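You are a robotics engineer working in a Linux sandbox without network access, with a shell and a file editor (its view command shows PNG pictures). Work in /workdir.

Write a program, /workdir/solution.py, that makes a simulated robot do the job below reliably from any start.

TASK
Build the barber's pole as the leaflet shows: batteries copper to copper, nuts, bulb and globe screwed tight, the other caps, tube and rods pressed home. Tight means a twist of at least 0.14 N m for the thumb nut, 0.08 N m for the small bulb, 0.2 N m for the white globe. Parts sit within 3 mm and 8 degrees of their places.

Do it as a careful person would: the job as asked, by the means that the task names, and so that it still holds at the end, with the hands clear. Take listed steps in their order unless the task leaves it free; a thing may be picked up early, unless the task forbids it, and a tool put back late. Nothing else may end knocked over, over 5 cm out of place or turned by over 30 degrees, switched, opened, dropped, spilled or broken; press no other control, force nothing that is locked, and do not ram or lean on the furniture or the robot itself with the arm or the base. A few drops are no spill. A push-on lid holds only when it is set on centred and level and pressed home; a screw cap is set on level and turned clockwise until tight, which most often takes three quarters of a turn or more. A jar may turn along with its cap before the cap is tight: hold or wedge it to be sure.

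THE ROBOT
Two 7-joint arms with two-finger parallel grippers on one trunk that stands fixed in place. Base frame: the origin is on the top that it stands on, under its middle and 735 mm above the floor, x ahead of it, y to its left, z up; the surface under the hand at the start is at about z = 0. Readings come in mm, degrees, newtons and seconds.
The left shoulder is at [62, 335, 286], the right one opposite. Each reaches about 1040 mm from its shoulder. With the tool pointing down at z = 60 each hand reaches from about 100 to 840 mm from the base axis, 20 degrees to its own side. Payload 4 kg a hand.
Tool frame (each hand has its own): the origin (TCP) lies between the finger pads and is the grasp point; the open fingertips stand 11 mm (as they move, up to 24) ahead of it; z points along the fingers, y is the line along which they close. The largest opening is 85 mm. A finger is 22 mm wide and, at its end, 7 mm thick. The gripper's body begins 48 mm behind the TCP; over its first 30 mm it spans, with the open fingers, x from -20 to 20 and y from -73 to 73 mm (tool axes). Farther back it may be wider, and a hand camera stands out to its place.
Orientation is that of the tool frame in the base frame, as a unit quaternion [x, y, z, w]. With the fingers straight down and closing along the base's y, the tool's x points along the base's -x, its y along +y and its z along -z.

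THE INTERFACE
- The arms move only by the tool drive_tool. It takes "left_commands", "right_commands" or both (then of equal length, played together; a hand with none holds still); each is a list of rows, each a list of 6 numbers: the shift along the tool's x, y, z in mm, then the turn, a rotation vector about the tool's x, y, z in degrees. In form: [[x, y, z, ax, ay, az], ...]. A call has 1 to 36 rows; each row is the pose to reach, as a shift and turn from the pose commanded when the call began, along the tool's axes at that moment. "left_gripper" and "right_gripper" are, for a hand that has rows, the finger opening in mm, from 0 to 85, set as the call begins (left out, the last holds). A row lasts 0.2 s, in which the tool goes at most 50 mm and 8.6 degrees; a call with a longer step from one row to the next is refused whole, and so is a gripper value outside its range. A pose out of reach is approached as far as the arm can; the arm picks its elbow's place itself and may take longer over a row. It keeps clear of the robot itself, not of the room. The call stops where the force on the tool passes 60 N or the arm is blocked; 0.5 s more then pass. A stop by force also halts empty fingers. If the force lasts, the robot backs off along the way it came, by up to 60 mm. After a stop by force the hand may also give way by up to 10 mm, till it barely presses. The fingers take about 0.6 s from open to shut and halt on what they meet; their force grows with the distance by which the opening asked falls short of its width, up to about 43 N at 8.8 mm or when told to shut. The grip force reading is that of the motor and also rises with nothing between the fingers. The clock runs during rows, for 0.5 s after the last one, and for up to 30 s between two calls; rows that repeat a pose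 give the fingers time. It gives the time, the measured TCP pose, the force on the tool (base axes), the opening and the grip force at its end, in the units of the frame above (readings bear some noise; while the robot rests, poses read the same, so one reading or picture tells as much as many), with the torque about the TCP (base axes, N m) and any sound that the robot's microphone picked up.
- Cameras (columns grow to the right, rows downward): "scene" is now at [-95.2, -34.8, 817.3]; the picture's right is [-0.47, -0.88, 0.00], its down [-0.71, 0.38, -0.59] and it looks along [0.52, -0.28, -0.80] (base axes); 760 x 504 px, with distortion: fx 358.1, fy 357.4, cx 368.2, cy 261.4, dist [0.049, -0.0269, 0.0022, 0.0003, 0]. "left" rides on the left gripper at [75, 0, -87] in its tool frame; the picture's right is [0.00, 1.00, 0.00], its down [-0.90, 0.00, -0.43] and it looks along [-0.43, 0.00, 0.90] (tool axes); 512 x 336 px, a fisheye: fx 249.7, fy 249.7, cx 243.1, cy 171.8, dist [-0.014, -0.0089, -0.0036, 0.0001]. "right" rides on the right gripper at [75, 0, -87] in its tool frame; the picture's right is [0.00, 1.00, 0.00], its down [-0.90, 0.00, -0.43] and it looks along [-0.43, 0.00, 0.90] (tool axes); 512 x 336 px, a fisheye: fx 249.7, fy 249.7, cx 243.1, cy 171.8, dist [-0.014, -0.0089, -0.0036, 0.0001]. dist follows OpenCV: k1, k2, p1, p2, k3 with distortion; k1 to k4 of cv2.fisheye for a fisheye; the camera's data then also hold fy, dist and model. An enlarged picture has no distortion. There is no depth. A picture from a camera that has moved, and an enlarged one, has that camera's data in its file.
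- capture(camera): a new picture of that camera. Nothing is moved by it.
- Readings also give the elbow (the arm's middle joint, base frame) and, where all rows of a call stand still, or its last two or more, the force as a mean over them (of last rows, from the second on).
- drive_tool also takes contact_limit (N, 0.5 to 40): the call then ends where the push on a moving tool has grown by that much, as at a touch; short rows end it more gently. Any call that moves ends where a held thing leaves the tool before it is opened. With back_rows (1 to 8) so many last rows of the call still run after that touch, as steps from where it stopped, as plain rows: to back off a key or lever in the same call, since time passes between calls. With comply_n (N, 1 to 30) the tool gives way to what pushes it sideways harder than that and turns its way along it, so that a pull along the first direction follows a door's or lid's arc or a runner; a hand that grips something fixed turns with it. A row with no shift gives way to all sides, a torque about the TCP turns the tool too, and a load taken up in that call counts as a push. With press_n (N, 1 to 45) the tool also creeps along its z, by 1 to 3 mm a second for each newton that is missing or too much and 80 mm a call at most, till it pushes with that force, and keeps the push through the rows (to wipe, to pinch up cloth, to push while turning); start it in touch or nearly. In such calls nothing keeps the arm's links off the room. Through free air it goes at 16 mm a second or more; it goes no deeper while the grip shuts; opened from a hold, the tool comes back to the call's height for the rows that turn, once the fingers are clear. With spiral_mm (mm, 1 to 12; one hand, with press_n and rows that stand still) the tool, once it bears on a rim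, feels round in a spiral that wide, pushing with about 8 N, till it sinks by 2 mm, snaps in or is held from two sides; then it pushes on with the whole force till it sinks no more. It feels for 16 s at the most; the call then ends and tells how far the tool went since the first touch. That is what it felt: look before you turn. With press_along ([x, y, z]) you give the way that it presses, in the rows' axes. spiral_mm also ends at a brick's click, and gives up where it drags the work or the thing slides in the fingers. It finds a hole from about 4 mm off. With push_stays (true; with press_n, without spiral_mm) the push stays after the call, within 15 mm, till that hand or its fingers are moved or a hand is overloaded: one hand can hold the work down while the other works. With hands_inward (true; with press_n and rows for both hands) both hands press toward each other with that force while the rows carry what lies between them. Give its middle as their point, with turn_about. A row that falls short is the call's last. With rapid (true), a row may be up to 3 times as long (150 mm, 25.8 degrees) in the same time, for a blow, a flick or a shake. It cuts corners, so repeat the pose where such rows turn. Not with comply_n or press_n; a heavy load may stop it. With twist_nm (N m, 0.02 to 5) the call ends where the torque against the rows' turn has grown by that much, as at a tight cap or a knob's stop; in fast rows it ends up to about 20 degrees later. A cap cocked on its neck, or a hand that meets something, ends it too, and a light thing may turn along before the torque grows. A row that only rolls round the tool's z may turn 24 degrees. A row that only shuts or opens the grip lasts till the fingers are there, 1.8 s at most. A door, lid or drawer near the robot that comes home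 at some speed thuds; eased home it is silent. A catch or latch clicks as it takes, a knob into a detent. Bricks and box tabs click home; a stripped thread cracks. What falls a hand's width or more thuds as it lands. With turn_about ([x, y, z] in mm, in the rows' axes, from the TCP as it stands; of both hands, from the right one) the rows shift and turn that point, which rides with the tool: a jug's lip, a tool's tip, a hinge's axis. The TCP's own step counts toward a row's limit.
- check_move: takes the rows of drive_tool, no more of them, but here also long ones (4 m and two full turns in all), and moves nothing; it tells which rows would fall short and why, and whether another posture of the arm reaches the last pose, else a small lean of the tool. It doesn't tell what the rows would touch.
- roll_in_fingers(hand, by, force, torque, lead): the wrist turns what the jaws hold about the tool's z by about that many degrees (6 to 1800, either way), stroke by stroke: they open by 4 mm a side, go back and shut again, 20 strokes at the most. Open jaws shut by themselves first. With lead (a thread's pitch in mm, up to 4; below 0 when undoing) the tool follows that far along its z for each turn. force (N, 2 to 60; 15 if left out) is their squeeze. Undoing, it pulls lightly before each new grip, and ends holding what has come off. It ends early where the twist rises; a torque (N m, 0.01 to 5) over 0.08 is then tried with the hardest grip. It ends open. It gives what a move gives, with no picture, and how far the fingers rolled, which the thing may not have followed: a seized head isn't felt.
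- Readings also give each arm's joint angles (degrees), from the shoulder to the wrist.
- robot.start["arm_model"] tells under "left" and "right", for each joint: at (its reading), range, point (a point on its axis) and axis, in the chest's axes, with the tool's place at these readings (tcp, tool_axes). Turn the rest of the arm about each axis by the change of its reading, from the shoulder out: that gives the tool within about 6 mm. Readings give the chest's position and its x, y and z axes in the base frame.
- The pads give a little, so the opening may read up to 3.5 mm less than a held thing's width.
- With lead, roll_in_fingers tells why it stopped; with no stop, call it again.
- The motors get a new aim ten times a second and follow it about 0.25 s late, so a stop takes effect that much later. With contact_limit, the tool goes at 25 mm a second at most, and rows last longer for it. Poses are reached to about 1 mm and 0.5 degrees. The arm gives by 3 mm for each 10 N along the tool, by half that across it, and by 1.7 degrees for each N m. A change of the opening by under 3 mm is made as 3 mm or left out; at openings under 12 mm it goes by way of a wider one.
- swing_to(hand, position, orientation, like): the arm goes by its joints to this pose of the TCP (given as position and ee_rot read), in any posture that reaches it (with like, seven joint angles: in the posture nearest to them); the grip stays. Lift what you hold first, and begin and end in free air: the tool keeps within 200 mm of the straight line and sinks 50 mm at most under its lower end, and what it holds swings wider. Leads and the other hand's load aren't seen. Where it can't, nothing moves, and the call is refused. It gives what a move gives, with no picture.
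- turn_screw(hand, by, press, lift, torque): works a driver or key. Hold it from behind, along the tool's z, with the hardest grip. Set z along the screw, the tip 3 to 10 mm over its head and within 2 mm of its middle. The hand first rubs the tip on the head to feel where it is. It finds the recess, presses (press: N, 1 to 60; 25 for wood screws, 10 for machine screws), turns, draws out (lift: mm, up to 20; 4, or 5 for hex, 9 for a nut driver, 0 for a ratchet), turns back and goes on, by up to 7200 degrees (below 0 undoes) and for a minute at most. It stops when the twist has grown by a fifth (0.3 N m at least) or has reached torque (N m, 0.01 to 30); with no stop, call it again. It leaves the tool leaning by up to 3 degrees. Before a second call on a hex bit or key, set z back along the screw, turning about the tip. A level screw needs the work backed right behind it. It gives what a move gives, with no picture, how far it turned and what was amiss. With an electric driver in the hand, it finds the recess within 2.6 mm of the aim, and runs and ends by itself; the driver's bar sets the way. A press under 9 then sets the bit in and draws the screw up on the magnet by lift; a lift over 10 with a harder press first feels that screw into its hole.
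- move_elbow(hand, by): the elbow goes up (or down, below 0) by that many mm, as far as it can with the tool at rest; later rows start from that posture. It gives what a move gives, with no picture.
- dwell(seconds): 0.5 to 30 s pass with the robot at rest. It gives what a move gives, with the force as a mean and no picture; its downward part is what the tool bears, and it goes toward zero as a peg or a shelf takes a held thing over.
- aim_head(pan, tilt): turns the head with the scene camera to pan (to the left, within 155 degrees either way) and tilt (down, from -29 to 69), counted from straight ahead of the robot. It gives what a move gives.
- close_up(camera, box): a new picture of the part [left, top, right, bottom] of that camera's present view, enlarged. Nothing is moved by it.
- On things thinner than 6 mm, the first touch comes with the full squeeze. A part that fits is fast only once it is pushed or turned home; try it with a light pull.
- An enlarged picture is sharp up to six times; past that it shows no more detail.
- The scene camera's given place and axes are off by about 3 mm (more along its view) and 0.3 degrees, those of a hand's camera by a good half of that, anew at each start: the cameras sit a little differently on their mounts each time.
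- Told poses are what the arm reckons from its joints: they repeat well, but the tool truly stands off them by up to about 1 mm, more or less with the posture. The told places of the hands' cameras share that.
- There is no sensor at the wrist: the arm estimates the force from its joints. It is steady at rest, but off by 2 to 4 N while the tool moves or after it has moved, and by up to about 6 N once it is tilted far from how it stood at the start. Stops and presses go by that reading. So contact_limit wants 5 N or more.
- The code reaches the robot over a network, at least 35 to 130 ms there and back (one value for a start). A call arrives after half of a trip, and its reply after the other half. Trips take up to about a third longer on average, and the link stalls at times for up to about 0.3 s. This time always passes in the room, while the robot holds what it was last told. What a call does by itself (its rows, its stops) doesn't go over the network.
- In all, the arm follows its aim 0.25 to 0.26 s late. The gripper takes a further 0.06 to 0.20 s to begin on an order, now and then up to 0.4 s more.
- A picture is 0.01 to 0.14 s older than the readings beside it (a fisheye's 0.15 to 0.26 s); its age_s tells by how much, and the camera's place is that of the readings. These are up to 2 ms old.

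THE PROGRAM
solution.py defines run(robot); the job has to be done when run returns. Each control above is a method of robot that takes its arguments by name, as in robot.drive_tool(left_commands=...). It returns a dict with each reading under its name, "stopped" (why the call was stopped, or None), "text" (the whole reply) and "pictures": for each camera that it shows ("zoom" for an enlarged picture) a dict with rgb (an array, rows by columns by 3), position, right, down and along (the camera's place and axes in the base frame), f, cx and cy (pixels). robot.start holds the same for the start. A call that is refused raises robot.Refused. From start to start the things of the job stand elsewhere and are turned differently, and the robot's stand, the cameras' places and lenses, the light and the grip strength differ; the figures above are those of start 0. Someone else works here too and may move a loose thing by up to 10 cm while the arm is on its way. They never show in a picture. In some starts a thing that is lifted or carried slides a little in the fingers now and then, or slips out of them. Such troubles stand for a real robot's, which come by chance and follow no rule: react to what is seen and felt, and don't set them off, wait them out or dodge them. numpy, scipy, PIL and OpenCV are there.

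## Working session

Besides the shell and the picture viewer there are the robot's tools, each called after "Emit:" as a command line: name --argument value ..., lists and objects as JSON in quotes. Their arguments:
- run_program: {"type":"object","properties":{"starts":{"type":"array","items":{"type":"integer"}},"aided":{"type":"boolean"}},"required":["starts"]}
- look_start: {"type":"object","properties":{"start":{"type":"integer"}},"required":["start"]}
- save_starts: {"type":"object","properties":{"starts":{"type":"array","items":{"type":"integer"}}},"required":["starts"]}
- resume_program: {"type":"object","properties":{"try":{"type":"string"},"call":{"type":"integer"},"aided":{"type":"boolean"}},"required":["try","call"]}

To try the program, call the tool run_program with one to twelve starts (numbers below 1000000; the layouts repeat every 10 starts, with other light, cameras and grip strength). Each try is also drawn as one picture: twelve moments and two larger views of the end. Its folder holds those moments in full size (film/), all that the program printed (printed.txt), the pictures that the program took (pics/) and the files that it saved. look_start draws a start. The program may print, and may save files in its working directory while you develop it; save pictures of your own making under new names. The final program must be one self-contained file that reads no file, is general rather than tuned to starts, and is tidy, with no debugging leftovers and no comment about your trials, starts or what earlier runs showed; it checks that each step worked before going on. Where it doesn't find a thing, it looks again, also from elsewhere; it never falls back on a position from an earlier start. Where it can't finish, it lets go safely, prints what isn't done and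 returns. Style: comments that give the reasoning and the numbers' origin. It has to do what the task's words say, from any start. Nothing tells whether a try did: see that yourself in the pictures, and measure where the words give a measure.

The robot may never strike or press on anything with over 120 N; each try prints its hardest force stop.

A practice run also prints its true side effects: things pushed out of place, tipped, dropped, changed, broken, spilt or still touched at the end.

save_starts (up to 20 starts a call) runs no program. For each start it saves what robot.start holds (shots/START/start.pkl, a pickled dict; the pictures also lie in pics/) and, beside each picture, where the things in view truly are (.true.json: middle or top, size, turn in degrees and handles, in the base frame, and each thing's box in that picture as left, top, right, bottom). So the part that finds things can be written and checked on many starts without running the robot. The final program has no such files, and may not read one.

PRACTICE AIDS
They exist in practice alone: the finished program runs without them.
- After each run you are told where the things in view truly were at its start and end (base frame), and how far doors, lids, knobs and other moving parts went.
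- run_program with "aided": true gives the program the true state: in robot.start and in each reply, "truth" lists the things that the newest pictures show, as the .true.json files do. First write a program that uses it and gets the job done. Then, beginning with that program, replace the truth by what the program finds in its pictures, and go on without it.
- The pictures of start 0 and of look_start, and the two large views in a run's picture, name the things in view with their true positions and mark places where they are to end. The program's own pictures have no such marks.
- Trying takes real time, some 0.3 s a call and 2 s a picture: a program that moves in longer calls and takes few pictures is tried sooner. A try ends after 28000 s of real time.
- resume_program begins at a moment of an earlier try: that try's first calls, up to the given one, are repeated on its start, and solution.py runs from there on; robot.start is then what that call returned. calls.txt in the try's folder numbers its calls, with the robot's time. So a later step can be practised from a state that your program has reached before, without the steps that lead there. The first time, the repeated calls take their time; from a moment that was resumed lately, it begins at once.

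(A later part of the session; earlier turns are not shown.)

```bash
cd /workdir; cat src/e_vision.py src/f_eyes.py
```

```text
# ----------------------------------------------------------------------------- seeing

# Colours as ranges of: brightness, red over green, blue over green.  All are logarithms,
# counted from the table's wood in the same picture, which takes out exposure and tint.
COLOURS = {
    "wood": ((-0.45, 0.35), (-0.08, 0.10), (-0.14, 0.10)),
    "dark": ((-9.0, -0.25), (-0.50, -0.05), (0.15, 0.75)),
    "hole": ((-9.0, -0.25), (-9.0, 9.0), (-9.0, 9.0)),
    "white": ((0.12, 9.0), (-0.45, -0.10), (0.13, 0.70)),
    "grey": ((-0.9, 9.0), (-0.55, -0.07), (0.13, 0.80)),
    "steel": ((-0.8, 9.0), (-0.40, 0.0), (0.09, 0.60)),
    "glass": ((-0.5, 0.4), (-0.30, 0.03), (0.02, 0.50)),
    "red": ((-9.0, 0.30), (0.18, 9.0), (0.15, 9.0)),
    "blue": ((-9.0, 0.35), (-9.0, -0.28), (0.55, 9.0)),
    "copper": ((-1.2, 0.55), (0.13, 1.0), (-1.2, 0.10)),
    "brass": ((-0.9, 9.0), (-0.30, 0.22), (-9.0, -0.13)),
    "yellow": ((0.15, 9.0), (-0.35, -0.09), (-0.45, 0.13)),
    "gleam": ((0.2, 9.0), (-0.35, -0.08), (-0.45, 0.27)),
}


def sample(image, uv):
    uv = np.asarray(uv, np.float32)
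    flat = uv.reshape(-1, uv.shape[-2], 2)
    values = cv2.remap(image, flat[..., 0], flat[..., 1], cv2.INTER_LINEAR, borderMode=cv2.BORDER_REPLICATE)
    return values.reshape(uv.shape[:-1] + image.shape[2:])


class View:
    """An enlarged picture, and where it was taken from."""

    def __init__(self, picture, tool, mount, opening):
        self.camera = tool @ mount
        self.focal, self.centre = picture["f"], np.array([picture["cx"], picture["cy"]])
        self.size = np.array(picture["rgb"].shape[1::-1])
        self.tool, self.opening = tool, opening
        self.rgb = picture["rgb"]
        rgb = cv2.GaussianBlur(picture["rgb"].astype(np.float32), (0, 0), 0.8)
        logs = np.log(rgb + 4)
        tones = np.dstack([logs[..., 1], logs[..., 0] - logs[..., 1], logs[..., 2] - logs[..., 1]])
        wood = tones[(abs(tones[..., 1] - 0.26) < 0.13) & (abs(tones[..., 2] + 0.44) < 0.16) & (logs[..., 1] > 4.2)]
        # With no table in the picture, take the wood as it usually comes out.
        self.tones = tones - (np.median(wood, axis=0) if len(wood) > 8000 else np.float32([4.95, 0.25, -0.41]))
        self.shades = np.log(rgb + 40)      # even grain in light and dark places
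        around = cv2.GaussianBlur(rgb, (0, 0), 6) + 40      # a logarithm would push edges to their dark side
        self.slopes = [cv2.Sobel(rgb, -1, *order, ksize=3) / 8 / around for order in ((1, 0), (0, 1))]

    @property
    def eye(self):
        return self.camera[:3, 3]

    def project(self, points, camera=None):
        local = carry(inv(self.camera if camera is None else camera), points)
        return self.centre + self.focal * local[..., :2] / np.maximum(local[..., 2:], 1)

    def holds(self, uv):
        return np.all((uv > 3) & (uv < self.size - 4), axis=-1)

    def pixel(self, point):
        """The size of a pixel at this point."""
        return carry(inv(self.camera), point)[2] / self.focal

    def fingers(self, frame):
        """The two fingers as blocks in the given frame: 22 mm wide, and thick toward their roots."""
        tool = inv(frame) @ self.tool
        return [Block((-12, self.opening / 2 + 0.6, -60), (12, self.opening / 2 + 16, tip_reach(self.opening) + 1),
                      tool @ turn(z=side)) for side in (0, 180)]

    def is_colour(self, names, uv):
        """How surely these pixels have one of the named colours (0 to 1)."""
        tones = sample(self.tones, uv)
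        inside = [np.minimum(tones - low, high - tones).min(axis=-1)
                  for low, high in (np.float32(COLOURS[name]).T for name in names.split())]
        return np.clip(np.max(inside, axis=0) / 0.08 + 0.5, 0, 1)

    def scan(self, points, directions, reach):
        """Looks across each expected edge, in half pixels up to reach to either side.  Gives the
        points' pixels, the directions across, the steps, and how steep and how clear an edge is there."""
        uv = self.project(points)
        along = self.project(points + 0.1 * directions) - uv
        along /= np.linalg.norm(along, axis=1)[:, None] + 1e-9
        across = along[:, ::-1] * [1, -1]
        steps = np.arange(-math.ceil(reach) - 0.5, math.ceil(reach) + 0.6, 0.5)
        line = uv[:, None] + across[:, None] * steps[:, None]
        gx, gy = (sample(slope, line) for slope in self.slopes)
        steep, askew = (np.linalg.norm(gx * d[:, None, :1] + gy * d[:, None, 1:], axis=2)
                        for d in np.float32([across, along]))
        edge = np.maximum(steep - 1.5 * askew, 0) * self.holds(line)
        edge[:, [0, -1]] = 0
        edge[:, 1:-1] *= (steep[:, 1:-1] >= steep[:, :-2]) & (steep[:, 1:-1] > steep[:, 2:])
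        return uv, across, steps, steep, edge ** 2 / (edge ** 2 + FAINT ** 2)

    def trace(self, points, directions, reach):
        """The nearest clear edge to each expected one: its pixel, the direction across it, and
        how clear it is (0 to 1)."""
        uv, across, steps, steep, clear = self.scan(points, directions, reach)
        best = np.argmax((clear * steep ** 0.25 * np.exp(-(steps / reach) ** 2))[:, 1:-1], axis=1) + 1
        row = np.arange(len(uv))
        a, b, c = (steep[row, best + k] for k in (-1, 0, 1))
        offset = steps[best] + 0.25 * np.clip((a - c) / np.minimum(a - 2 * b + c, -1e-9), -1, 1)
        return uv + across * offset[:, None], across, clear[row, best]


FAINT = 0.012       # change of shade per pixel at which an edge counts half: twice the grain


def moving(x=0.0, y=0.0, z=0.0, ax=0.0, ay=0.0, az=0.0):
    return shift(x, y, z) @ turn(ax, ay, az)


def misses(view, points, traced, camera=None):
    """How many pixels the points lie off their traced edges, weighted by how clear those are."""
    uv, across, clear = traced
    return np.sum((view.project(points, camera) - uv) * across, axis=1) * clear


def consensus(evidence, gains):
    """The motion, each of its shares from -1 to 1, that brings most points onto edges.  evidence
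    has a row of cells for each point; gains tell by how many cells a full share moves the point.
    The range is halved again and again, and the most promising boxes are kept."""
    rows, middle = np.arange(len(evidence)), evidence.shape[1] // 2
    corners = np.array(list(itertools.product((-1, 1), repeat=gains.shape[1])), np.float32)
    boxes, half, slack = np.zeros_like(corners[:1]), 1.0, 1
    while slack:
        half /= 2
        boxes = (boxes[:, None] + half * corners).reshape(-1, gains.shape[1])
        slack = int(half * np.median(abs(gains).sum(axis=1)))
        cells = np.clip(boxes @ np.float32(gains.T) + middle + 0.5, 0, 2 * middle).astype(int)
        promise = cv2.dilate(evidence, np.ones((1, 2 * slack + 1), np.uint8))[rows, cells].sum(axis=1)
        boxes = boxes[np.argsort(-promise)[:2400 // len(corners)]]
    return boxes[0]


def fit(view, bodies, pose, frame=None, screens=(), **free):
    """Moves the bodies from pose till their edges lie on the picture's.  free tells how far they
    may go along and about each axis of the frame (their own, if none is given), as in x=2, az=5.
    Returns the pose and the share of the edges that the picture bears out."""
    frame = pose if frame is None else frame
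    inward, limits = inv(frame) @ pose, np.array(list(free.values()), float)

    def moved(shares):
        return frame @ moving(**dict(zip(free, shares * limits))) @ inward

    def edges(at):
        points, directions = seen_edges(bodies, carry(inv(at), view.eye), max(4 * pixel, 0.8),
                                        list(screens) + view.fingers(at))
        return points, directions @ at[:3, :3].T

    pixel = view.pixel(carry(pose, bodies[0].middle))
    blur = max(0.8, 0.25 / pixel)       # in pixels: the shapes are right to about 0.25 mm
    points, directions = edges(pose)
    uv = view.project(carry(pose, points))
    if view.holds(uv).sum() < 12:
        return pose, 0.0
    flows = np.array([(view.project(carry(moved(step), points)) - view.project(carry(moved(-step), points))) / 2
                      for step in np.eye(len(free))])
    _, across, _, _, clear = view.scan(carry(pose, points), directions, np.linalg.norm(flows, axis=2).sum(axis=0).max() + 3)
    evidence = np.minimum(cv2.GaussianBlur(np.float32(clear), (0, 1), 2 * blur) * 5 * blur, 1)
    shares = consensus(evidence, 2 * (flows * across).sum(axis=2).T)

    points, directions = edges(moved(shares))
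    if len(points) < 12:
        return pose, 0.0
    for span in (2.5 * blur, 2 * blur):
        traced = view.trace(carry(moved(shares), points), directions, span)
        shares = least_squares(lambda s: np.r_[misses(view, carry(moved(s), points), traced), 0.3 * (s - shares) * limits],
                               np.float64(shares), loss="soft_l1", f_scale=0.6 * blur, max_nfev=5).x
    uv = view.project(carry(moved(shares), points))
    found, _, clear = view.trace(carry(moved(shares), points), directions, 2.5 * blur)
    borne = np.sum(clear * np.exp(-0.5 * (np.linalg.norm(found - uv, axis=1) / (1.3 * blur)) ** 2))
    return moved(shares), float(borne / max(view.holds(uv).sum(), 0.7 * len(points)))


def colour_match(view, part, pose):
    """How well the worst of the part's coloured patches shows at this pose (0 to 1)."""
    return min((float(view.is_colour(name, view.project(carry(pose, points))).mean())
                for name, points in part.patches), default=1.0)


def rough_places(view, part, centre, radius, count, rest):
    """Likely poses of a standing part near centre, best first.  The picture is laid flat at the
    height of the part's outline, and the outline and its colours are slid over it."""
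    level = part.level + rest
    cell = max(view.pixel([*centre, level]), radius / 200, 0.5)
    rim = math.ceil((part.radius + 14) / cell)       # room for the patches of wood round it
    ticks = np.arange(-math.ceil(radius / cell) - rim, math.ceil(radius / cell) + rim + 1) * cell
    x, y = np.meshgrid(centre[0] + ticks, centre[1] + ticks)
    uv = view.project(np.dstack([x, y, np.full_like(x, level)]))
    inside = view.holds(uv)
    flat = sample(cv2.GaussianBlur(view.shades, (0, 0), 0.4 * cell / view.pixel([*centre, level])), uv)
    gx, gy = (cv2.Sobel(flat, -1, *order, ksize=3) / 8 for order in ((1, 0), (0, 1)))
    # Twice the edges' angle, so that light-to-dark and dark-to-light count alike.
    weight = cv2.erode(np.float32(inside), None) / ((gx * gx + gy * gy).sum(axis=2) + (1.5 * FAINT) ** 2)
    layers = {name: view.is_colour(name, uv) * inside for name, _ in part.patches}
    layers.update(cos=(gx * gx - gy * gy).sum(axis=2) * weight, sin=2 * (gx * gy).sum(axis=2) * weight)
    layers = {name: cv2.GaussianBlur(np.float32(layer), (0, 0), 0.7) for name, layer in layers.items()}

    def gather(name, points, weights):
        kernel = np.zeros((2 * rim + 1, 2 * rim + 1), np.float32)
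        cells = np.round(points[:, :2] / cell).astype(int) + rim
        np.add.at(kernel, (cells[:, 1], cells[:, 0]), weights / len(points))
        return cv2.matchTemplate(layers[name], kernel, cv2.TM_CCORR)

    points, directions = part.outline
    yaws = [0] if part.round else np.arange(0, part.period, 6)
    scores = []
    for yaw in yaws:
        angle = 2 * (np.arctan2(directions[:, 1], directions[:, 0]) + math.radians(yaw + 90))
        turned = carry(turn(z=yaw), points)
        score = gather("cos", turned, np.cos(angle)) + gather("sin", turned, np.sin(angle))
        for name, patch in part.patches:
            score = score * (0.2 + 0.8 * gather(name, carry(turn(z=yaw), patch), 1))
        scores.append(score)
    best, places = np.max(scores, axis=0), []
    for _ in range(count):
        row, column = np.unravel_index(np.argmax(best), best.shape)
        if best[row, column] < 0.08:
            break
        yaw = yaws[np.argmax([score[row, column] for score in scores])]
        places.append(upright(x[0, column + rim], y[row + rim, 0], rest, yaw))
        cv2.circle(best, (int(column), int(row)), int(max(0.6 * part.radius, 8) / cell), 0, -1)
    return places


def best_yaw(view, part, pose):
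    """Turns a round part till what stands on it lies on edges in the picture."""
    pixel = view.pixel(pose[:3, 3])
    points, directions = seen_edges(part.bodies[1:], np.array([0, 0, view.eye[2] - pose[2, 3]]), 3)
    tries = [pose @ turn(z=yaw) for yaw in np.arange(0, part.period, 1.5)]
    return max(tries, key=lambda T: view.trace(carry(T, points), directions @ T[:3, :3].T, 1 / pixel)[2].sum())


def search(view, part, centre, radius, rest, count=4):
    """Where the part may stand, rest over the table and within radius of centre: (score from 0 to 1, pose), best first."""
    found, poses = [], rough_places(view, part, centre, radius, count, rest)
    if part.tilt and part.period == 360 and radius < 50:    # the ends differ too little for the rough search
        poses += [pose @ part.reverse for pose in poses]
    for pose in poses:
        if part.round:
            pose, score = fit(view, part.bodies[:1], pose, x=2.5, y=2.5)
        if part.round and part.period:
            pose = best_yaw(view, part, pose)
        if part.period:
            pose, score = fit(view, part.bodies, pose, x=2 if part.round else 4, y=2 if part.round else 4, az=3 if part.round else 7)
        found.append((score * (0.25 + 0.75 * colour_match(view, part, pose)), pose))
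    return sorted(found, key=lambda entry: -entry[0])


def weigh(above, aside, part, pose, screens):
    """Holds a pose that was found from above against a view from the side: as it is, and as if the
    part were propped on something.  Returns the better as (score from 0 to 1, pose).  With its
    greater freedom, a propped pose gains up to 0.07 by chance."""
    def score(at):
        edges = np.mean([fit(view, part.bodies, at, screens=screens, x=1.5, y=1.5)[1] for view in (above, aside)])
        return edges * (0.25 + 0.75 * colour_match(above, part, at))

    propped = pose
    for share in (1, 0.3, 0.15):
        middle = upright(*carry(propped, [0, 0, part.level]), yaw_of(propped))
        propped, _ = fit(aside, part.bodies, propped, middle, screens, x=3, z=share * (14 + part.radius / 4),
                         **dict.fromkeys(part.slopes, share * 24))
        propped, _ = fit(above, part.bodies, propped, middle, screens, x=4, y=4, **({"az": 4} if part.period else {}))
    sunk = carry(propped, part.cloud)[:, 2].min() < -4
    return max((score(pose), pose), (0 if sunk else score(propped) - 0.07, propped), key=lambda entry: entry[0])


def shoulder_shows(views, part, pose):
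    """A lying rod mirrors its surroundings in even stripes, which break only where its tip begins.
    How much they differ between 6 mm before that place and 6 mm after it."""
    cuts = carry(pose, [[(x, y, part.axis) for y in np.linspace(-5, 5, 21)] for x in carry(part.lie, [(0, 0, 154), (0, 0, 166)])[:, 0]])
    return sum(np.ptp(sample(view.shades, view.project(cuts)), axis=0).mean() for view in views)


def fit_mount(views, bodies, pose):
    """Where the camera truly sits on the hand, and where the bodies stand, from views all round.
    A view is good to 0.2 mm sideways, 0.5 mm in depth and 0.07 degrees, and the camera sits
    within about 1.3 mm and 0.17 degrees of its place on each axis."""
    def unpack(values):
        return CAMERA @ moving(*values[:6]), pose @ upright(*values[6:8], 0, values[8])

    def residuals(values):
        mount, placed = unpack(values)
        offs = [inv(placed) @ tool @ mount @ local for tool, local in seen]
        return np.r_[np.ravel([[*T[:3, 3] / (0.2, 0.2, 0.5), yaw_of(T) / 0.07] for T in offs]), values[:3] / 1.3, values[3:6] / 0.17]

    values = np.zeros(9)
    for reach in (6, 1.5):
        (mount, placed), seen = unpack(values), []
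        for view in views:
            view.camera = view.tool @ mount
            found, score = fit(view, bodies, placed, x=reach, y=reach, z=reach, az=reach / 3)
            if score > 0.3:
                seen.append((view.tool, inv(view.camera) @ found))
        if len(seen) < 0.7 * len(views):
            raise Trouble("the foot does not show well enough to measure the camera by")
        values = least_squares(residuals, values, loss="soft_l1", f_scale=2).x
        log(' mount fit', len(seen), 'rms %.2f' % np.sqrt(np.mean(residuals(values) ** 2)))
    return unpack(values)

class Eyes:
    """The right hand's camera."""

    def __init__(self, arm):
        self.arm = arm
        self.lens = arm.robot.start["pictures"]["right"]
        self.mount = CAMERA     # its pose in the tool's frame
        self.offsets = []

    def picture(self, point, half):
        """An enlargement that shows half mm to either side of the point."""
        x, y, z = carry(inv(self.arm.pose @ CAMERA), point)
        # The fisheye's pixels go by the angle from its axis; its distortion is too small to matter here.
        aside = math.hypot(x, y) + 1e-9
        u, v = np.array([self.lens["cx"], self.lens["cy"]]) + self.lens["f"] * math.atan2(aside, z) / aside * np.array([x, y])
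        w = max(self.lens["f"] * math.atan2(half, math.hypot(aside, z)), 30)
        rows, columns = self.lens["rgb"].shape[:2]
        u, v = np.clip(u, w / 2, columns - w / 2), np.clip(v, w / 2, rows - w / 2)
        box = [max(u - w, 0), max(v - w, 0), min(u + w, columns - 1), min(v + w, rows - 1)]
        picture = self.arm.robot.close_up(camera="right", box=[int(round(edge)) for edge in box])["pictures"]["zoom"]
        return View(picture, self.tool_at(picture), self.mount, self.arm.opening)

    def tool_at(self, picture):
        """The tool's pose at a picture.  The camera's told axes have a digit more than the tool's,
        but stand off them by a fixed turn in the base frame, which no error of its mount can stand
        for: the mean over all pictures takes that out."""
        tool = self.arm.pose
        axes = np.c_[picture["right"], picture["down"], picture["along"]] @ CAMERA[:3, :3].T
        self.offsets.append(Rotation.from_matrix(axes @ tool[:3, :3].T).as_rotvec(degrees=True))
        tool[:3, :3] = turn(*(self.offsets[-1] - np.mean(self.offsets, axis=0)))[:3, :3] @ tool[:3, :3]
        return tool
```

```bash
cd /workdir; cat src/g_room.py src/h_find.py
```

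```text
# ----------------------------------------------------------------------------- keeping clear

class Thing:
    """One part of the kit and where it is; part tells how it lies.  In the hand, held is its pose
    in the tool's frame, and seen is that pose as the camera had it when the part was taken."""

    def __init__(self, part, pose):
        self.kind, self.part, self.pose = part, part, pose
        self.seated = self.built = False        # let go in its place; found right there
        self.astray = self.fallen = False       # it has to be looked for; it has been on its side
        self.flipped = False                    # it is upside down, though it does not look so
        self.held = self.seen = None
        self.homes = [pose]                     # the racks and seats that it may drop back into

    def __str__(self):
        return "the " + self.part.name


# The robot's own column and the feet of its arms, measured in pictures.
OWN_BODY = np.vstack([body.surface(14) for body in (
    post(56, 0, 60), Block((-95, -33, 60), (73, 33, 110)), post(19, 0, 600).moved(shift(-5, 0, 100) @ turn(y=-7)),
    post(60, 0, 300, *SHOULDER[:2]), post(60, 0, 300, SHOULDER[0], -SHOULDER[1]))])


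def hand_boxes(opening, free=0.0):
    """The hand in the tool's frame, as pairs of corners, measured in pictures of it.  What lies
    between the fingers counts as hand, but for the width that is left free."""
    half, tip = opening / 2, tip_reach(opening)
    fingers = [((-11, free / 2, -50), (11, half + 13, tip)), ((-17, free / 2, -50), (17, half + 36, tip - 35))]
    return fingers + [((x0, -y1, z0), (x1, -y0, z1)) for (x0, y0, z0), (x1, y1, z1) in fingers] + [
        ((-20, -half / 2 - 54, -110), (20, half / 2 + 54, -30)),                # the fingers' links
        ((-54, -44, -330), (44, 44, -70)),                                      # body and wrist
        ((40, -20, -125), (102, 20, -72)), ((40, -48, -190), (88, 48, -115))]   # camera


def clearance(poses, boxes, points):
    """The least gap between the points and the boxes of a tool that takes these poses, up to 40 mm."""
    least = 40.0
    for pose in poses:
        x, y, z = np.float32(carry(inv(pose), points).T)
        for (x0, y0, z0), (x1, y1, z1) in boxes:
            near = (z < z1 + least) & (z > z0 - least) & (x < x1 + least) & (x > x0 - least)
            if near.any():
                beyond = [np.maximum(np.maximum(low - v[near], v[near] - high), 0)
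                          for v, low, high in ((x, x0, x1), (y, y0, y1), (z, z0, z1))]
                least = min(least, math.sqrt(sum(b * b for b in beyond).min()))
    return least


def forearm_gap(pose, points):
    along, off = forearm(pose), points - carry(pose, [0, 0, -WRIST_BACK])
    return np.linalg.norm(off - np.outer(np.clip(off @ along, -314, 0), along), axis=1).min() - 50


def at_height(pose, z):
    """The tool moved along its own axis to this height."""
    return pose @ shift(z=(z - pose[2, 3]) / pose[2, 2])


def backed(pose, z):
    return at_height(pose, max(z, pose[2, 3]))


class Lost(Trouble):
    """The part has left the fingers."""


class Mover:
    """Takes the hand, and what it carries, about the table."""

    def __init__(self, robot):
        self.arm = Arm(robot)
        self.left = LeftArm(self.arm)
        self.things = []
        self.fixed = OWN_BODY       # points on all that stays where it is

    def built(self, part=None):
        return [thing for thing in self.things if thing.built and part in (None, thing.part)]

    @property
    def carried(self):
        return next((thing for thing in self.things if thing.held is not None), None)

    def obstacles(self, *but):
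        return np.vstack([self.fixed] + [carry(thing.pose, thing.part.cloud) for thing in self.things
                                       if thing.held is None and thing not in but])

    def gap(self, poses, opening, points):
        """The clearance of the hand and of what it carries."""
        least, thing = clearance(poses, hand_boxes(opening), points), self.carried
        if thing:
            least = min(least, clearance([pose @ thing.held for pose in poses], [thing.part.box], points))
        return least

    def after(self, stopped):
        """Keeps track of what is carried."""
        thing = self.carried
        if thing:
            thing.pose = self.arm.pose @ thing.held
            if self.arm.opening < HOLDS[thing.part].width - 5 or "left the tool" in (stopped or ""):
                thing.held, thing.astray, thing.fallen = None, True, True
                raise Lost(f"{thing} slipped out of the fingers")
        return stopped

    def move(self, *goals, **options):
        """Goes through the goals, and once more to the last if the arm has ended beside it."""
        for way in (goals, goals[-1:]):
            stopped = self.after(self.arm.go(*way, **options))
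            if stopped and "contact_limit" not in options:
                raise Trouble("the arm was stopped: " + stopped)
            if stopped or np.linalg.norm((goals[-1] - self.arm.pose)[:3, 3]) < 4:
                return stopped
            log('SHORT', (self.arm.pose - goals[-1])[:3, 3].round(1), snd(self.arm))
        raise Trouble("the arm fell short of its goal")

    def raised(self, pose, z):
        """The pose at another height.  An empty hand goes there along its fingers, a part straight up."""
        return shift(z=z - pose[2, 3]) @ pose if self.carried else at_height(pose, z)

    def route(self, corners, goal, opening, points, dearest):
        """Cuts the level way through the corners into stretches, and raises each till it has 16 mm
        to everything (less near its ends, if those have less).  Returns what it costs by length and
        height, and its poses; nothing, if it costs more than dearest."""
        stations, bends, lowest = corners[:1], [], corners[0][2, 3]
        for corner in corners[1:]:
            stations = stations + line(stations[-1], corner, 40)
            bends.append(len(stations) - 1)
        first, last = (self.gap([pose], opening, points) - 0.5 for pose in (self.arm.aim, goal))
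        heights, cost = [], 0.0
        for here, there in zip(stations, stations[1:]):
            enough = min(16, max(first, 10) + apart(here, stations[0]) / 4, max(last, 3) + apart(there, stations[-1]) / 4)
            for z in lowest + np.r_[0:60:8, 64:400:15]:
                price = (apart(here, there) + 1) * (z - lowest + 100)
                if cost + price > dearest:
                    return None
                stretch = line(self.raised(here, z), self.raised(there, z), 14)
                if reachable(stretch[-1], 0) and self.gap(stretch, opening, points) >= enough:
                    break
            else:
                return None
            heights.append(z)
            cost += price
        if self.carried:        # one hill only
            heights = np.minimum(np.maximum.accumulate(heights), np.maximum.accumulate(heights[::-1])[::-1])
        else:
            heights = [max(heights)] * len(heights)
        return cost, [self.raised(station, z) for k, (station, before, beyond)
                      in enumerate(zip(stations, [None, *heights], [*heights, None])) if before != beyond or k in bends
                      for z in dict.fromkeys((before, beyond)) if z is not None]

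    def travel(self, goal, grip=None):
        """Up, across, and in.  A part is carried low, and round what is tall rather
        than over it, and slowly, so that it neither falls nor rolls far if it slips."""
        self.arm.lift_elbow()
        start, points, thing = self.arm.aim, self.obstacles(), self.carried
        opening = max(self.arm.opening, grip or 0)
        lowest = tip_reach(opening) + 50
        if thing:
            lowest = 12 + max(pose[2, 3] - carry(pose @ thing.held, thing.part.cloud)[:, 2].min() for pose in (start, goal))
        if not thing or apart(start, goal) < 30:
            lowest = max(lowest, min(start[2, 3], goal[2, 3]))
        first, last = self.raised(start, lowest), self.raised(goal, lowest)
        best = self.route([first, last], goal, opening, points, math.inf)
        if not best or thing and max(pose[2, 3] for pose in best[1]) > max(start[2, 3], goal[2, 3]) + 40:
            for end, azimuth in itertools.product((last, first), range(0, 360, 45)):
                beside = shift(*carry(turn(z=azimuth), [110, 0, 0])) @ end
                if reachable(beside):
                    best = self.route([first, beside, last], goal, opening, points, best[0] if best else math.inf) or best
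        if not best:
            raise Trouble("the hand finds no free way")
        way = best[1]
        if way[0][2, 3] < start[2, 3] and not thing:
            way[0] = start      # an empty hand comes down on a slope
        if way[0][2, 3] > start[2, 3] + 5 and grip:
            self.move(way.pop(0))
        log('  travel', int(start[2, 3]), [int(T[2, 3]) for T in way], int(goal[2, 3]))
        self.move(*way, goal, step=24 if thing else 45, grip=grip, settle=True)
        jl(self.arm)


# ----------------------------------------------------------------------------- finding things

def nearest(pose, part, yaw):
    """Of the poses in which the part looks as it does in this one, that nearest to the yaw."""
    return pose @ turn(z=yaw - yaw_of(pose) - wrap(yaw - yaw_of(pose), part.period)) if part.period else pose


class Finder(Mover):
    """Finds the parts with the right hand's camera."""

    # Two arcs round the shoulder (radius, bearing, the tool's lean) cover all that the arm reaches
    # of the table: from 540 mm up, a picture shows 270 mm to either side.
    SURVEY = [(560, bearing, 25.5) for bearing in (-20, 5, 30, 55, 80)] + [(325, bearing, 12) for bearing in (80, 45, 10)]

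    def __init__(self, robot):
        super().__init__(robot)
        self.eyes = Eyes(self.arm)
        self.spots = []             # places that are sure to be on the table

    def survey_pose(self, radius, azimuth, lean):
        return camera_at(np.r_[SHOULDER[:2], 0] + carry(turn(z=azimuth), [radius, 0, 540]), azimuth + 180, lean)

    def survey(self, turned):
        views = []
        for radius, azimuth, lean in self.SURVEY:
            self.travel(self.survey_pose(radius, azimuth + turned, lean), grip=85)
            views.append(self.eyes.picture(carry(self.arm.pose @ CAMERA, [0, 0, 500]), 266))
        return views

    def standing(self, part, pose):
        """The known things that would be in the way of this part."""
        return [thing for thing in self.things if apart(pose, thing.pose) < 0.75 * (part.radius + thing.part.radius)]

    def sightings(self, views, guesses):
        """(score, part, pose) for pairs of a part and the height that it stands at, best first.
        What a second picture bears out counts for more."""
        found = []
        for part, rest in guesses:
            seen = [(score, pose, view) for view in views for score, pose in
                    search(view, part, view.eye[:2], 0.6 * (view.eye[2] - part.level - rest) + 10, rest, KIT[part.kind] + 2)]
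            for score, pose, view in seen:
                second = max((s for s, other, where in seen if where is not view and apart(pose, other) < 7), default=0)
                found.append((score + 0.4 * second, part, pose))
        return sorted((entry for entry in found if entry[0] > 0.3), key=lambda entry: -entry[0])

    def take_stock(self):
        """Finds the whole kit, in up to three rounds from different places."""
        wanted = [part for part, count in KIT.items() for _ in range(count)]
        for turned in (0, 12, -7):
            for score, part, pose in self.sightings(self.survey(turned), {(part, part.rest) for part in wanted}):
                if part in wanted and not self.standing(part, pose):
                    wanted.remove(part)
                    self.things.append(Thing(part, pose))
                    log('stock %.2f' % score, part.name, pose[:2, 3].round(), round(yaw_of(pose)))
            if not wanted:
                return
        raise Trouble("not found: " + ", ".join(part.name for part in wanted))

    def map_table(self, foot):
        """The racks stay where their parts were found.  The kit is laid out along the table, all
        between its parts is table, and the leaflet leans on an easel behind the cover and the batteries."""
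        places = np.float32([thing.pose[:2, 3] for thing in self.things])
        x, y = np.linalg.svd(places - places.mean(axis=0))[2][0]
        table = upright(*foot.pose[:2, 3], 0, math.degrees(math.atan2(y, x)) + 180 * (y > 0))
        front = min([-130] + [(inv(table) @ thing.pose)[1, 3] - thing.part.radius - 25
                              for thing in self.things if thing.part in (COVER, BATTERY)])
        easel = [(x, front - back, z) for x in range(45, 600, 20) for back in range(0, 160, 10) for z in range(int(1.6 * back), -1, -20)
                 if x < 50 or z > 1.6 * back - 20]
        self.fixed = np.vstack([OWN_BODY, carry(table, easel)] + [carry(thing.pose, thing.part.rack) for thing in self.things])
        hull = cv2.convexHull(places)
        self.spots = [spot for spot in carry(table, [(x, y, 0) for x in range(-450, 451, 30) for y in range(-240, 241, 30)])
                      if cv2.pointPolygonTest(hull, spot[:2].tolist(), True) > 25]

    def hover(self, point, distance, yaw, slant=0.0):
        """Takes the camera over the point, at about this distance and yaw: straight over it, or
        drawn back by that share of the distance."""
        grip = 50 if self.arm.opening < 30 and not self.carried else None       # shut fingers block the view
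        points = self.obstacles()
        options = sorted(itertools.product(range(0, 240, 30), (0, 12, -12, 25), range(-180, 180, 15)),
                         key=lambda option: option[0] + 2 * abs(option[1]) + abs(option[2]) * (0.5 + 3 * slant))
        for higher, lean, turned in options:
            pose = camera_at(point + carry(turn(z=yaw + turned), [-slant, 0, 1]) * (distance + higher), yaw + turned, lean)
            if reachable(pose) and self.gap([pose], grip or self.arm.opening, points) > 20:
                return self.travel(pose, grip=grip)
        raise Trouble("the camera cannot get over a place")

    def screens(self, frame, *but):
        """The bodies of what is built or carried, in the given frame.  The tube hides nothing."""
        return [body.moved(inv(frame) @ thing.pose) for thing in self.things
                if (thing.built or thing.held is not None) and thing.part is not TUBE and thing not in but
                for body in thing.part.bodies]

    def locate(self, thing, yaw):
        """Measures a thing that stands within 18 mm of where it was."""
        part, point = thing.part, carry(thing.pose, [0, 0, thing.part.level])
        self.hover(point, 175 + part.radius, yaw)
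        found = search(self.eyes.picture(point, part.radius + 22), part, point[:2], 18, thing.pose[2, 3])
        log(' close look', part.name, [(round(s, 2), T[:2, 3].round(1).tolist(), round(yaw_of(T), 1)) for s, T in found[:2]])
        if not found or found[0][0] < 0.35:
            raise Trouble(f"{thing} is not where it was")
        thing.pose = nearest(found[0][1], part, yaw_of(thing.pose))

    def floors(self, point, beyond):
        """The heights of the table, and of the flat tops that come this near to the point."""
        return [0.0] + [thing.pose[2, 3] + thing.part.level for thing in self.things
                        if thing.part in (FOOT, COVER, PLATE) and not thing.astray
                        and np.linalg.norm(thing.pose[:2, 3] - point[:2]) < thing.part.radius + beyond]

    def guesses(self, thing, point, beyond):
        """How and how high a thing that has gone astray may rest near the point."""
        lies = [part for part in TOPPLED if part.kind is thing.kind and part.tilt < 180]
        return list(itertools.product([thing.kind] + lies, self.floors(point, beyond))) + [
            (thing.kind, home[2, 3]) for home in thing.homes if home[2, 3] and np.linalg.norm(home[:2, 3] - point[:2]) < 25]

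    def places(self, thing):
        """Where to look for a thing: where it was, then round there, then all over the table."""
        tried, was = [thing.pose], thing.pose[:3, 3]
        yield was
        for turned in (None, 0, 12):
            if turned is None:
                point = np.r_[was[:2], max(self.floors(was, 0)) / 2]
                self.hover(point, 400, tilt_and_yaw(self.arm.aim)[1])
                seen = self.sightings([self.eyes.picture(point, 210)], self.guesses(thing, was, 120))
            else:
                seen = self.sightings(self.survey(turned), self.guesses(thing, was, -math.inf))
            log(' seen', [(round(s, 2), p.tilt, *np.int32(T[:3, 3]).tolist()) for s, p, T in seen[:6]])
            enough = len(tried) + 3
            for _, part, pose in seen:
                if len(tried) < enough and self.may_be(thing, part, pose) and all(apart(pose, T) > 18 for T in tried):
                    tried.append(pose)
                    yield pose[:3, 3]

    def others_at(self, thing, part, pose):
        """The other things that are known to stand just there."""
        middle = carry(pose, [0, 0, part.level])
        return [other for other in self.things if other is not thing and other.part.radius < 35
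                and apart(pose, other.pose) < other.part.radius + 3 and abs(carry(other.pose, [0, 0, other.part.level])[2] - middle[2]) < 40]

    def may_be(self, thing, part, pose):
        """Whether the place is free, or else has a thing that may have been taken for this one:
        from afar, a nut and the finial look much alike."""
        return all(not thing.fallen and {thing.kind, other.kind} == {NUT, FINIAL} and not other.built
                   for other in self.others_at(thing, part, pose))

    def examine(self, thing, point):
        """Looks for the thing near the point from above, and then from one side, which tells how
        high it lies and how it slopes.  Returns the best account as (score, part, pose)."""
        guesses = self.guesses(thing, point, 15)
        self.hover(np.r_[point[:2], max(part.level + rest for part, rest in guesses)], 175 + thing.kind.radius, tilt_and_yaw(self.arm.aim)[1])
        eye = (self.arm.pose @ CAMERA)[2, 3]
        above = self.eyes.picture(np.r_[point[:2], 0], max((part.radius + 28) * eye / (eye - part.level - rest) for part, rest in guesses))
        found = sorted(((score, part, pose) for part, rest in guesses for score, pose in search(above, part, point[:2], 25, rest, 2)
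                        if score > 0.2 and self.may_be(thing, part, pose)), key=lambda entry: -entry[0])[:4]
        log(' above', '#%d' % self.arm.robot.n, [(round(s, 2), p.tilt, *np.int32(T[:3, 3]).tolist(), round(yaw_of(T))) for s, p, T in found])
        if not found:
            return 0.0, None, None
        _, part, pose = found[0]
        across = [tilt_and_yaw(self.arm.aim)[1]] if part.round else [yaw_of(pose) + side for side in (-90, 90)]
        middle = carry(pose, [0, 0, part.level])
        self.hover(middle, 150 + part.radius, min(across, key=lambda yaw: abs(wrist_roll(upright(*middle, yaw) @ DOWN))), slant=0.5)
        aside, accounts = self.eyes.picture(middle, part.radius + 25), []
        for _, part, pose in found:
            score, pose = weigh(above, aside, part, pose, self.screens(pose, thing))
            accounts.append((score, part, pose))
        log(' aside', [(round(s, 2), p.tilt, *T[:3, 3].round(1).tolist(), round(math.degrees(math.asin(T[2, 0])))) for s, p, T in accounts], tru(self.arm, rep.name, pose))
        score, part, pose = max(accounts, key=lambda entry: entry[0])
        if part.tilt and part.kind is ROD:
            log(' ends', [round(float(shoulder_shows((above, aside), part, T)), 3) for T in (pose, pose @ part.reverse)])
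            pose = max(pose, pose @ part.reverse, key=lambda way: shoulder_shows((above, aside), part, way))
        return score, part, pose

    def find(self, thing):
        """Finds a thing that has been moved or has fallen, however it lies."""
        best = 0.0, None, None
        for point in self.places(thing):
            with contextlib.suppress(Trouble):      # a place may be out of the camera's reach
                best = max(best, self.examine(thing, point), key=lambda entry: entry[0])
            if best[0] > 0.4:       # less is taken only for want of anything better
                break
        score, part, pose = best
        if score < 0.24:
            raise Trouble(f"{thing} is nowhere to be seen")
        for other in self.others_at(thing, part, pose):
            other.pose = thing.pose
        # Where both ends look alike: the foot stays near where it came down.
        x, y, _ = (pose - thing.pose)[:3, 3]
        heading = math.degrees(math.atan2(y, x)) if part.tilt and not thing.part.tilt else yaw_of(thing.pose)
        thing.part, thing.pose = part, nearest(pose, part, heading)

    def calibrate(self, foot):
        """The camera sits some 2 mm and 0.2 degrees off its place on the hand, and the fits are
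        tighter than that.  Looks from all round the foot show the error, two heights tell a shift
        from a tilt, and with the camera instead of the tool over the foot a turn shows too."""
        ahead = bearing(foot.pose @ DOWN) + 170
        try:
            self.locate(foot, ahead - 120)
        except Trouble:
            self.find(foot)
        middle, points, views = carry(foot.pose, [0, 0, FLOOR_Z]), self.obstacles(), []
        for yaw, height, aside in ((-120, 120, 75), (-120, 120, 0), (-120, 240, 0), (-40, 120, 75), (0, 120, 0),
                                   (0, 240, 0), (40, 120, 75), (120, 120, 75), (120, 120, 0), (120, 240, 0)):
            pose = upright(*middle, ahead + yaw) @ shift(aside, 0, height) @ DOWN
            while self.gap([pose], self.arm.opening, points) < 20:
                pose = shift(z=15) @ pose
            self.travel(pose)
            views.append(self.eyes.picture(middle, 110))
        self.eyes.mount, foot.pose = fit_mount(views, FOOT.bodies, foot.pose)
        log('mount', (inv(CAMERA)@self.eyes.mount)[:3, 3].round(2), rotvec(inv(CAMERA)@self.eyes.mount).round(2), foot.pose[:2, 3].round(2), round(yaw_of(foot.pose), 2))

    def base_of(self, seat):
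        """The largest part of the work that shows from over the seat."""
        return (self.built(seat.support) if seat.support is COVER else self.built(PLATE) or self.built(COVER) or self.built(FOOT))[0]

    def sight(self, seat, yaw):
        """Measures the work from straight over the seat, as each step may nudge it: first the whole
        of it by its largest part, then the seat by its own marks.  Returns the seat's pose."""
        support, base = self.built(seat.support)[0], self.base_of(seat)
        top = max(thing.pose[2, 3] + thing.part.height for thing in self.built())
        for attempt in range(3):
            point = carry(support.pose @ seat.place, [0, 0, seat.rim])
            self.hover(point, max(190, top + 130 - point[2]) + 40 * attempt, yaw + 30 * attempt)
            eye, middle = (self.arm.pose @ CAMERA)[2, 3], carry(base.pose, [0, 0, base.part.level])
            view = self.eyes.picture(middle, max(base.part.radius + 12, 0.36 * (eye - middle[2]) * (seat.part is PLATE)))
            pose, score = fit(view, base.part.bodies, base.pose, screens=self.screens(base.pose, base), x=5, y=5, az=4)
            log(' sight %.2f' % score, (pose - base.pose)[:2, 3].round(1), '%.1f' % wrap(yaw_of(pose) - yaw_of(base.pose)))
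            if score < 0.2:
                pose = self.find_work(base, yaw)
            change = pose @ inv(base.pose)
            for thing in self.built():
                thing.pose = change @ thing.pose
            if score < 0.2:
                continue
            if not seat.marks:
                return support.pose @ seat.place
            screens = [] if seat.part is PLATE else self.screens(support.pose, support)
            at = support.pose @ seat.place
            pose, score = fit(view, seat.marks, support.pose, frame=at, screens=screens, x=3, y=3,
                              **({"az": 3} if seat.part in (COVER, PLATE) else {}))
            log(' marks %.2f' % score, (pose @ seat.place - at)[:2, 3].round(1), '%.1f' % wrap(yaw_of(pose) - yaw_of(at)))
            if score > 0.25:
                return pose @ seat.place
        raise Trouble(f"the place of the {seat.part.name} does not show")

    def find_work(self, base, yaw):
        """The pose of the work's largest part, if someone has pushed the work aside."""
        point = carry(base.pose, [0, 0, base.part.level])
        self.hover(point, 400, yaw)
        found = search(self.eyes.picture(point, 200), base.part, point[:2], 130, base.pose[2, 3])
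        log(' find work', [(round(s, 2), T[:2, 3].round(1).tolist(), round(yaw_of(T), 1)) for s, T in found[:2]])
        return nearest(found[0][1], base.part, yaw_of(base.pose)) if found and found[0][0] > 0.2 else base.pose
```

```bash
cd /workdir; cat src/i_take.py src/z_run.py
```

```text
# ----------------------------------------------------------------------------- handling things

class Handler(Finder):
    """Takes parts up, and sets them on their feet again if they have fallen."""

    def plan(self, thing, goal):
        """The best pair of tool poses: one that takes the thing, and one that has it at the goal.
        Nothing, if the hand has no room."""
        part, hold = thing.part, HOLDS[thing.part]
        points, boxes = self.obstacles(thing), hand_boxes(hold.open, hold.width) + hand_boxes(hold.width, hold.width)
        anyway = range(0, 360, 10)
        goals = [goal @ turn(z=yaw) for yaw in anyway] if part.period == 0 else [goal]
        roll, best = wrist_roll(self.arm.aim), (math.inf, None, None)

        def cost(pose, rise):
            if not (reachable(pose) and reachable(shift(z=rise) @ pose)):
                return math.inf
            lowest = min(carry(pose, [[x, 0, tip_reach(hold.width)] for x in (-11, 11)])[:, 2])
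            gap = clearance([pose, shift(z=26) @ pose], boxes, points[points[:, 2] > lowest - 1])
            return 100 / (gap + 0.1) ** 2 + 150 / (gap + 5) + (wrist_roll(pose) / 90) ** 2

        def blind(pose):        # the camera has to see a rod's lower end, so it stays outside the tube
            return part is ROD and goal[2, 3] > 20 and pose[:2, 0] @ (goal - self.built(COVER)[0].pose)[:2, 3] < 0

        for lean in (0, 8, -8, 16, -16, 24, -24, 32, -32):
            if best[0] < 3 * abs(lean) or abs(lean) > 16 and goal[2, 3] > 205:      # there the left hand is near
                break
            # Leaning lowers one corner of the fingertips, which are 22 mm wide.
            tips = shift(z=hold.tips + 11 * abs(math.sin(math.radians(lean))))
            tool = DOWN @ turn(y=lean) @ shift(x=-hold.aside, z=-tip_reach(hold.width))
            puts = None
            for grip in (tips @ turn(z=yaw) @ tool for yaw in hold.yaws or anyway):
                if puts is None or part.period:
                    puts = [(cost(at @ grip, 40), at @ grip) for at in goals if not blind(at @ grip)]
                taking, first = cost(thing.pose @ grip, 100), wrist_roll(thing.pose @ grip)
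                for putting, put in puts:
                    total = taking + putting + 3 * abs(lean) + (abs(first - roll) + abs(wrist_roll(put) - first)) / 30
                    if total < best[0]:
                        best = total, thing.pose @ grip, put
        if best[0] > 400:
            return None
        log(' plan %.0f' % best[0], 'lean %.0f' % np.linalg.norm(tilt_and_yaw(best[1])[0]), 'rolls %.0f %.0f' % (wrist_roll(best[1]), wrist_roll(best[2])))
        return best[1:]

    def planned(self, thing, goal):
        poses = self.plan(thing, goal)
        if not poses:
            raise Trouble(f"the hand cannot get at {thing}")
        return poses

    def close_on(self, thing, grasp):
        """Goes down round the thing and shuts the fingers."""
        arm, hold = self.arm, HOLDS[thing.part]
        if self.move(grasp, step=8, contact_limit=8) and arm.pose[2, 3] > grasp[2, 3] + 2.5:
            raise Trouble(f"the fingers met something on their way down to {thing}")
        if abs(arm.fingers(hold.shut) - hold.width) > 3.5:
            log('NOHOLD', arm.opening, arm.now['right_gripper_force'], snd(arm))
            raise Trouble(f"the fingers did not get hold of {thing}")
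        thing.held = inv(arm.pose) @ thing.pose

    def take(self, thing, goal):
        """Picks the thing up.  Returns the goal, turned as suits the grip if the part is round."""
        arm, part, hold = self.arm, thing.part, HOLDS[thing.part]
        grasp, put = self.planned(thing, goal)
        self.travel(backed(grasp, grasp[2, 3] + part.height - hold.tips + 18), grip=hold.open)
        view = self.eyes.picture(carry(thing.pose, [0, 0, part.level]), min(part.radius + 16, 70))
        pose, score = fit(view, part.bodies, thing.pose, frame=level(arm.pose), y=2, z=4)
        log(' still there %.2f' % score, (pose - thing.pose)[:3, 3].round(1))
        if score < 0.3 and not thing.astray:
            raise Trouble(f"{thing} is no longer where it was")
        self.close_on(thing, grasp)
        # The fingers bring the part's axis into the plane midway between them.
        held = thing.held
        x, y, z = carry(held, [0, 0, hold.tips + 8])
        thing.held = shift(x, 0, z) @ turn(x=math.degrees(math.atan(held[1, 2] / held[2, 2]))) @ shift(-x, -y, -z) @ held
        goal = put @ inv(grasp) @ thing.pose
        thing.seen = self.in_hand(thing, thing.held, 4)[0]
        self.move(shift(z=14 + part.rack[:, 2].max(initial=0) * (thing.pose[2, 3] > 2)) @ arm.aim, step=15)
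        return goal

    def in_hand(self, thing, guess, reach):
        """The thing's pose in the tool's frame as the camera has it, and the fit's score.  Only
        sideways and up or down is it free: the camera cannot tell its distance as finely."""
        tool, part = self.arm.pose, thing.part
        bodies, height = (ROD_TOP, 160) if part is ROD else (part.bodies, HOLDS[part].tips + 8)
        view = self.eyes.picture(carry(tool @ guess, [0, 0, height]), min(part.radius + 16, 70) + reach - 4)
        pose, score = fit(view, bodies, tool @ guess, frame=level(tool), y=1.5, z=reach)
        log(' in hand %.2f' % score, (inv(tool) @ pose - thing.held)[:3, 3].round(1), 'w', self.arm.opening)
        return inv(tool) @ pose, score

    def mind_slide(self, thing):
        """Compares the thing in the hand with how it looked when taken, which cancels the errors of
        shape and camera; a change under 2 mm is noise."""
        seen, score = self.in_hand(thing, thing.seen, 9)
        x, _, z = (seen - thing.seen)[:3, 3]
        if score > 0.35 and math.hypot(x, z) > 2:
            log(' SLID', round(x, 1), round(z, 1))
            thing.held, thing.seen = shift(x, 0, z) @ thing.held, seen

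    def ease(self):
        """After a push the arm's aim lies deeper than the tool, by some 0.4 mm for each newton."""
        for _ in range(2):
            if self.arm.force[2] > 6:
                self.arm.play([shift(z=0.4 * (self.arm.force[2] - 1)) @ self.arm.aim])
                self.arm.aim = self.arm.pose

    def let_go(self, thing):
        self.ease()
        rep(self.arm, thing.held, thing.pose, 'eased')
        thing.pose, thing.held = self.arm.pose @ thing.held, None
        self.arm.fingers(HOLDS[thing.part].width + 9)

    def set_down(self, thing, height):
        """Lowers the thing in the hand onto the table from about this height."""
        self.move(shift(z=-height - 2) @ self.arm.aim, step=2, contact_limit=5)
        self.let_go(thing)

    def turning(self, thing, pose, spare):
        """How the hand turns a toppled thing at this pose back by up to 90 degrees: its poses over
        the thing, at it, and on the way.  Nothing, if it has no room.  It sets out leaning by 54
        degrees with the camera on top and ends at 36 the other way, which keeps its body off the table."""
        part, hold = thing.part, HOLDS[thing.part]
        angle, reach = min(part.tilt, 90), tip_reach(hold.width)
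        tips = [[x, 0, reach] for x in (-11, 11)]

        def leaning(lean, points, over):
            tool = pose @ shift(*part.grip) @ turn(y=lean) @ DOWN @ shift(z=6 - reach)
            return shift(z=max(over - carry(tool, points)[:, 2].min(), 0)) @ tool

        grasp = leaning(0.6 * angle, tips, 1)
        held = inv(grasp) @ pose
        over = [shift(z=part.height + 15) @ leaning(lean, tips, 1) for lean in (0, 0.6 * angle)]
        way = [leaning(0.6 * angle - a, np.vstack([tips, carry(held, part.cloud)]), 8) for a in np.linspace(0, angle, 14)]
        poses = line(*over, 45)[3::2] + [grasp] + way[::3] + [way[-1] @ shift(z=-50)]
        if not all(limber(T, spare) for T in poses + over):
            return None
        points = self.obstacles(thing)
        gap = min(clearance(poses, hand_boxes(hold.open, hold.width), points), forearm_gap(grasp, points) - 10,
                  clearance([T @ held for T in way[::3]], [part.box], points))
        return (over, grasp, way) if gap > 4 + 8 * spare else None

    def turn_over(self, thing, over, grasp, way):
        arm, part = self.arm, thing.part
        self.travel(over[0], grip=HOLDS[part].open)
        try:
            self.move(over[1])
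            jl(self.arm, 'leaning')
            self.close_on(thing, grasp)
            if self.after(arm.play(way + way[-1:])):
                raise Trouble(f"the hand was stopped while it turned {thing}")
            jl(self.arm, 'turned')
            self.set_down(thing, 8)
        finally:        # nothing else is planned for a hand that leans so far
            thing.held, back = None, arm.aim @ shift(z=-50)
            arm.fingers(HOLDS[part].open)
            arm.go(back, level(shift(z=max(thing.kind.height + 50 - back[2, 3], 0)) @ back), step=25)
        thing.part = thing.kind if part.tilt < 180 else next(other for other in TOPPLED if other.kind is thing.kind)
        thing.pose = upright(*carry(thing.pose, part.grip)[:2], 0, tilt_and_yaw(grasp)[1])

    def clearings(self, thing):
        """Poses on the table that leave room all round the thing, the nearest first."""
        points = self.obstacles(thing)
        for spot in sorted(self.spots, key=lambda spot: np.linalg.norm(spot - thing.pose[:3, 3])):
            if np.linalg.norm(points[:, :2] - spot[:2], axis=1).min() > thing.part.box[1][1] + 35:
                for yaw in range(0, 360, 20):
                    pose = upright(*spot, yaw)
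                    if clearance([pose], [thing.part.box], points) > 30:
                        yield pose

    def set_aside(self, thing, then=lambda pose: True):
        """Puts the thing in a clearing that suits what is to be done with it then."""
        for pose in self.clearings(thing):
            if self.carried:
                goal = pose if reachable(pose @ inv(thing.held)) else None
            else:
                goal = self.take(thing, pose) if then(pose) and self.plan(thing, pose) else None
            if goal is not None:
                log(' aside to', goal[:2, 3].round(), round(yaw_of(goal)))
                self.travel(shift(z=14) @ goal @ inv(thing.held))
                self.set_down(thing, 14)
                self.move(backed(self.arm.aim, thing.part.height + 45))
                thing.pose, thing.astray = goal, True
                return
        raise Trouble(f"there is no room on the table for {thing}")

    def set_up(self, thing, goal):
        """Finds a thing that has gone astray, and sees to it that it stands where it can be taken to the goal."""
        for _ in range(7):
            self.find(thing)
            if thing.flipped and thing.part is thing.kind:
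                thing.part, thing.flipped = UPSIDE_DOWN[thing.kind], False
            # The height was seen to a millimetre or two.  What is off a floor by more is propped on something.
            floor = min(self.guesses(thing, thing.pose[:3, 3], 0), key=lambda guess: abs(guess[1] - thing.pose[2, 3]))[1]
            flat = abs(thing.pose[2, 3] - floor) < 3 and thing.pose[2, 2] > 0.997
            if flat:
                thing.pose = upright(*thing.pose[:2, 3], floor, yaw_of(thing.pose))
            if thing.part is thing.kind:
                if flat and self.plan(thing, nearest(goal, thing.part, yaw_of(thing.pose))):
                    thing.astray = False
                    return
                self.set_aside(thing, lambda pose: abs(wrap(yaw_of(pose) - yaw_of(goal))) <= 10)
                continue
            thing.fallen = True
            yaws = range(0, 360, 20) if thing.part.round else [0]
            ways = (self.turning(thing, thing.pose @ turn(z=yaw), 0) for yaw in yaws if flat and not floor)
            way = next(filter(None, ways), None)
            if way:
                self.turn_over(thing, *way)
            else:
                self.set_aside(thing, lambda pose: self.turning(thing, pose, 1))
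        raise Trouble(f"{thing} does not stay on its feet")


def run(robot):
    builder, todo = Builder(robot), list(SEATS)
    try:
        builder.get_ready()
        while todo:
            builder.step(todo[0])
            todo.pop(0)
    except Trouble as trouble:
        print(f"Given up: {trouble}.  Not in place: {', '.join(seat.part.name for seat in todo)}.")
    else:
        print("A rod or the tube may not be pressed home." if builder.arm.loose else "The pole is built.")
    builder.withdraw()
```

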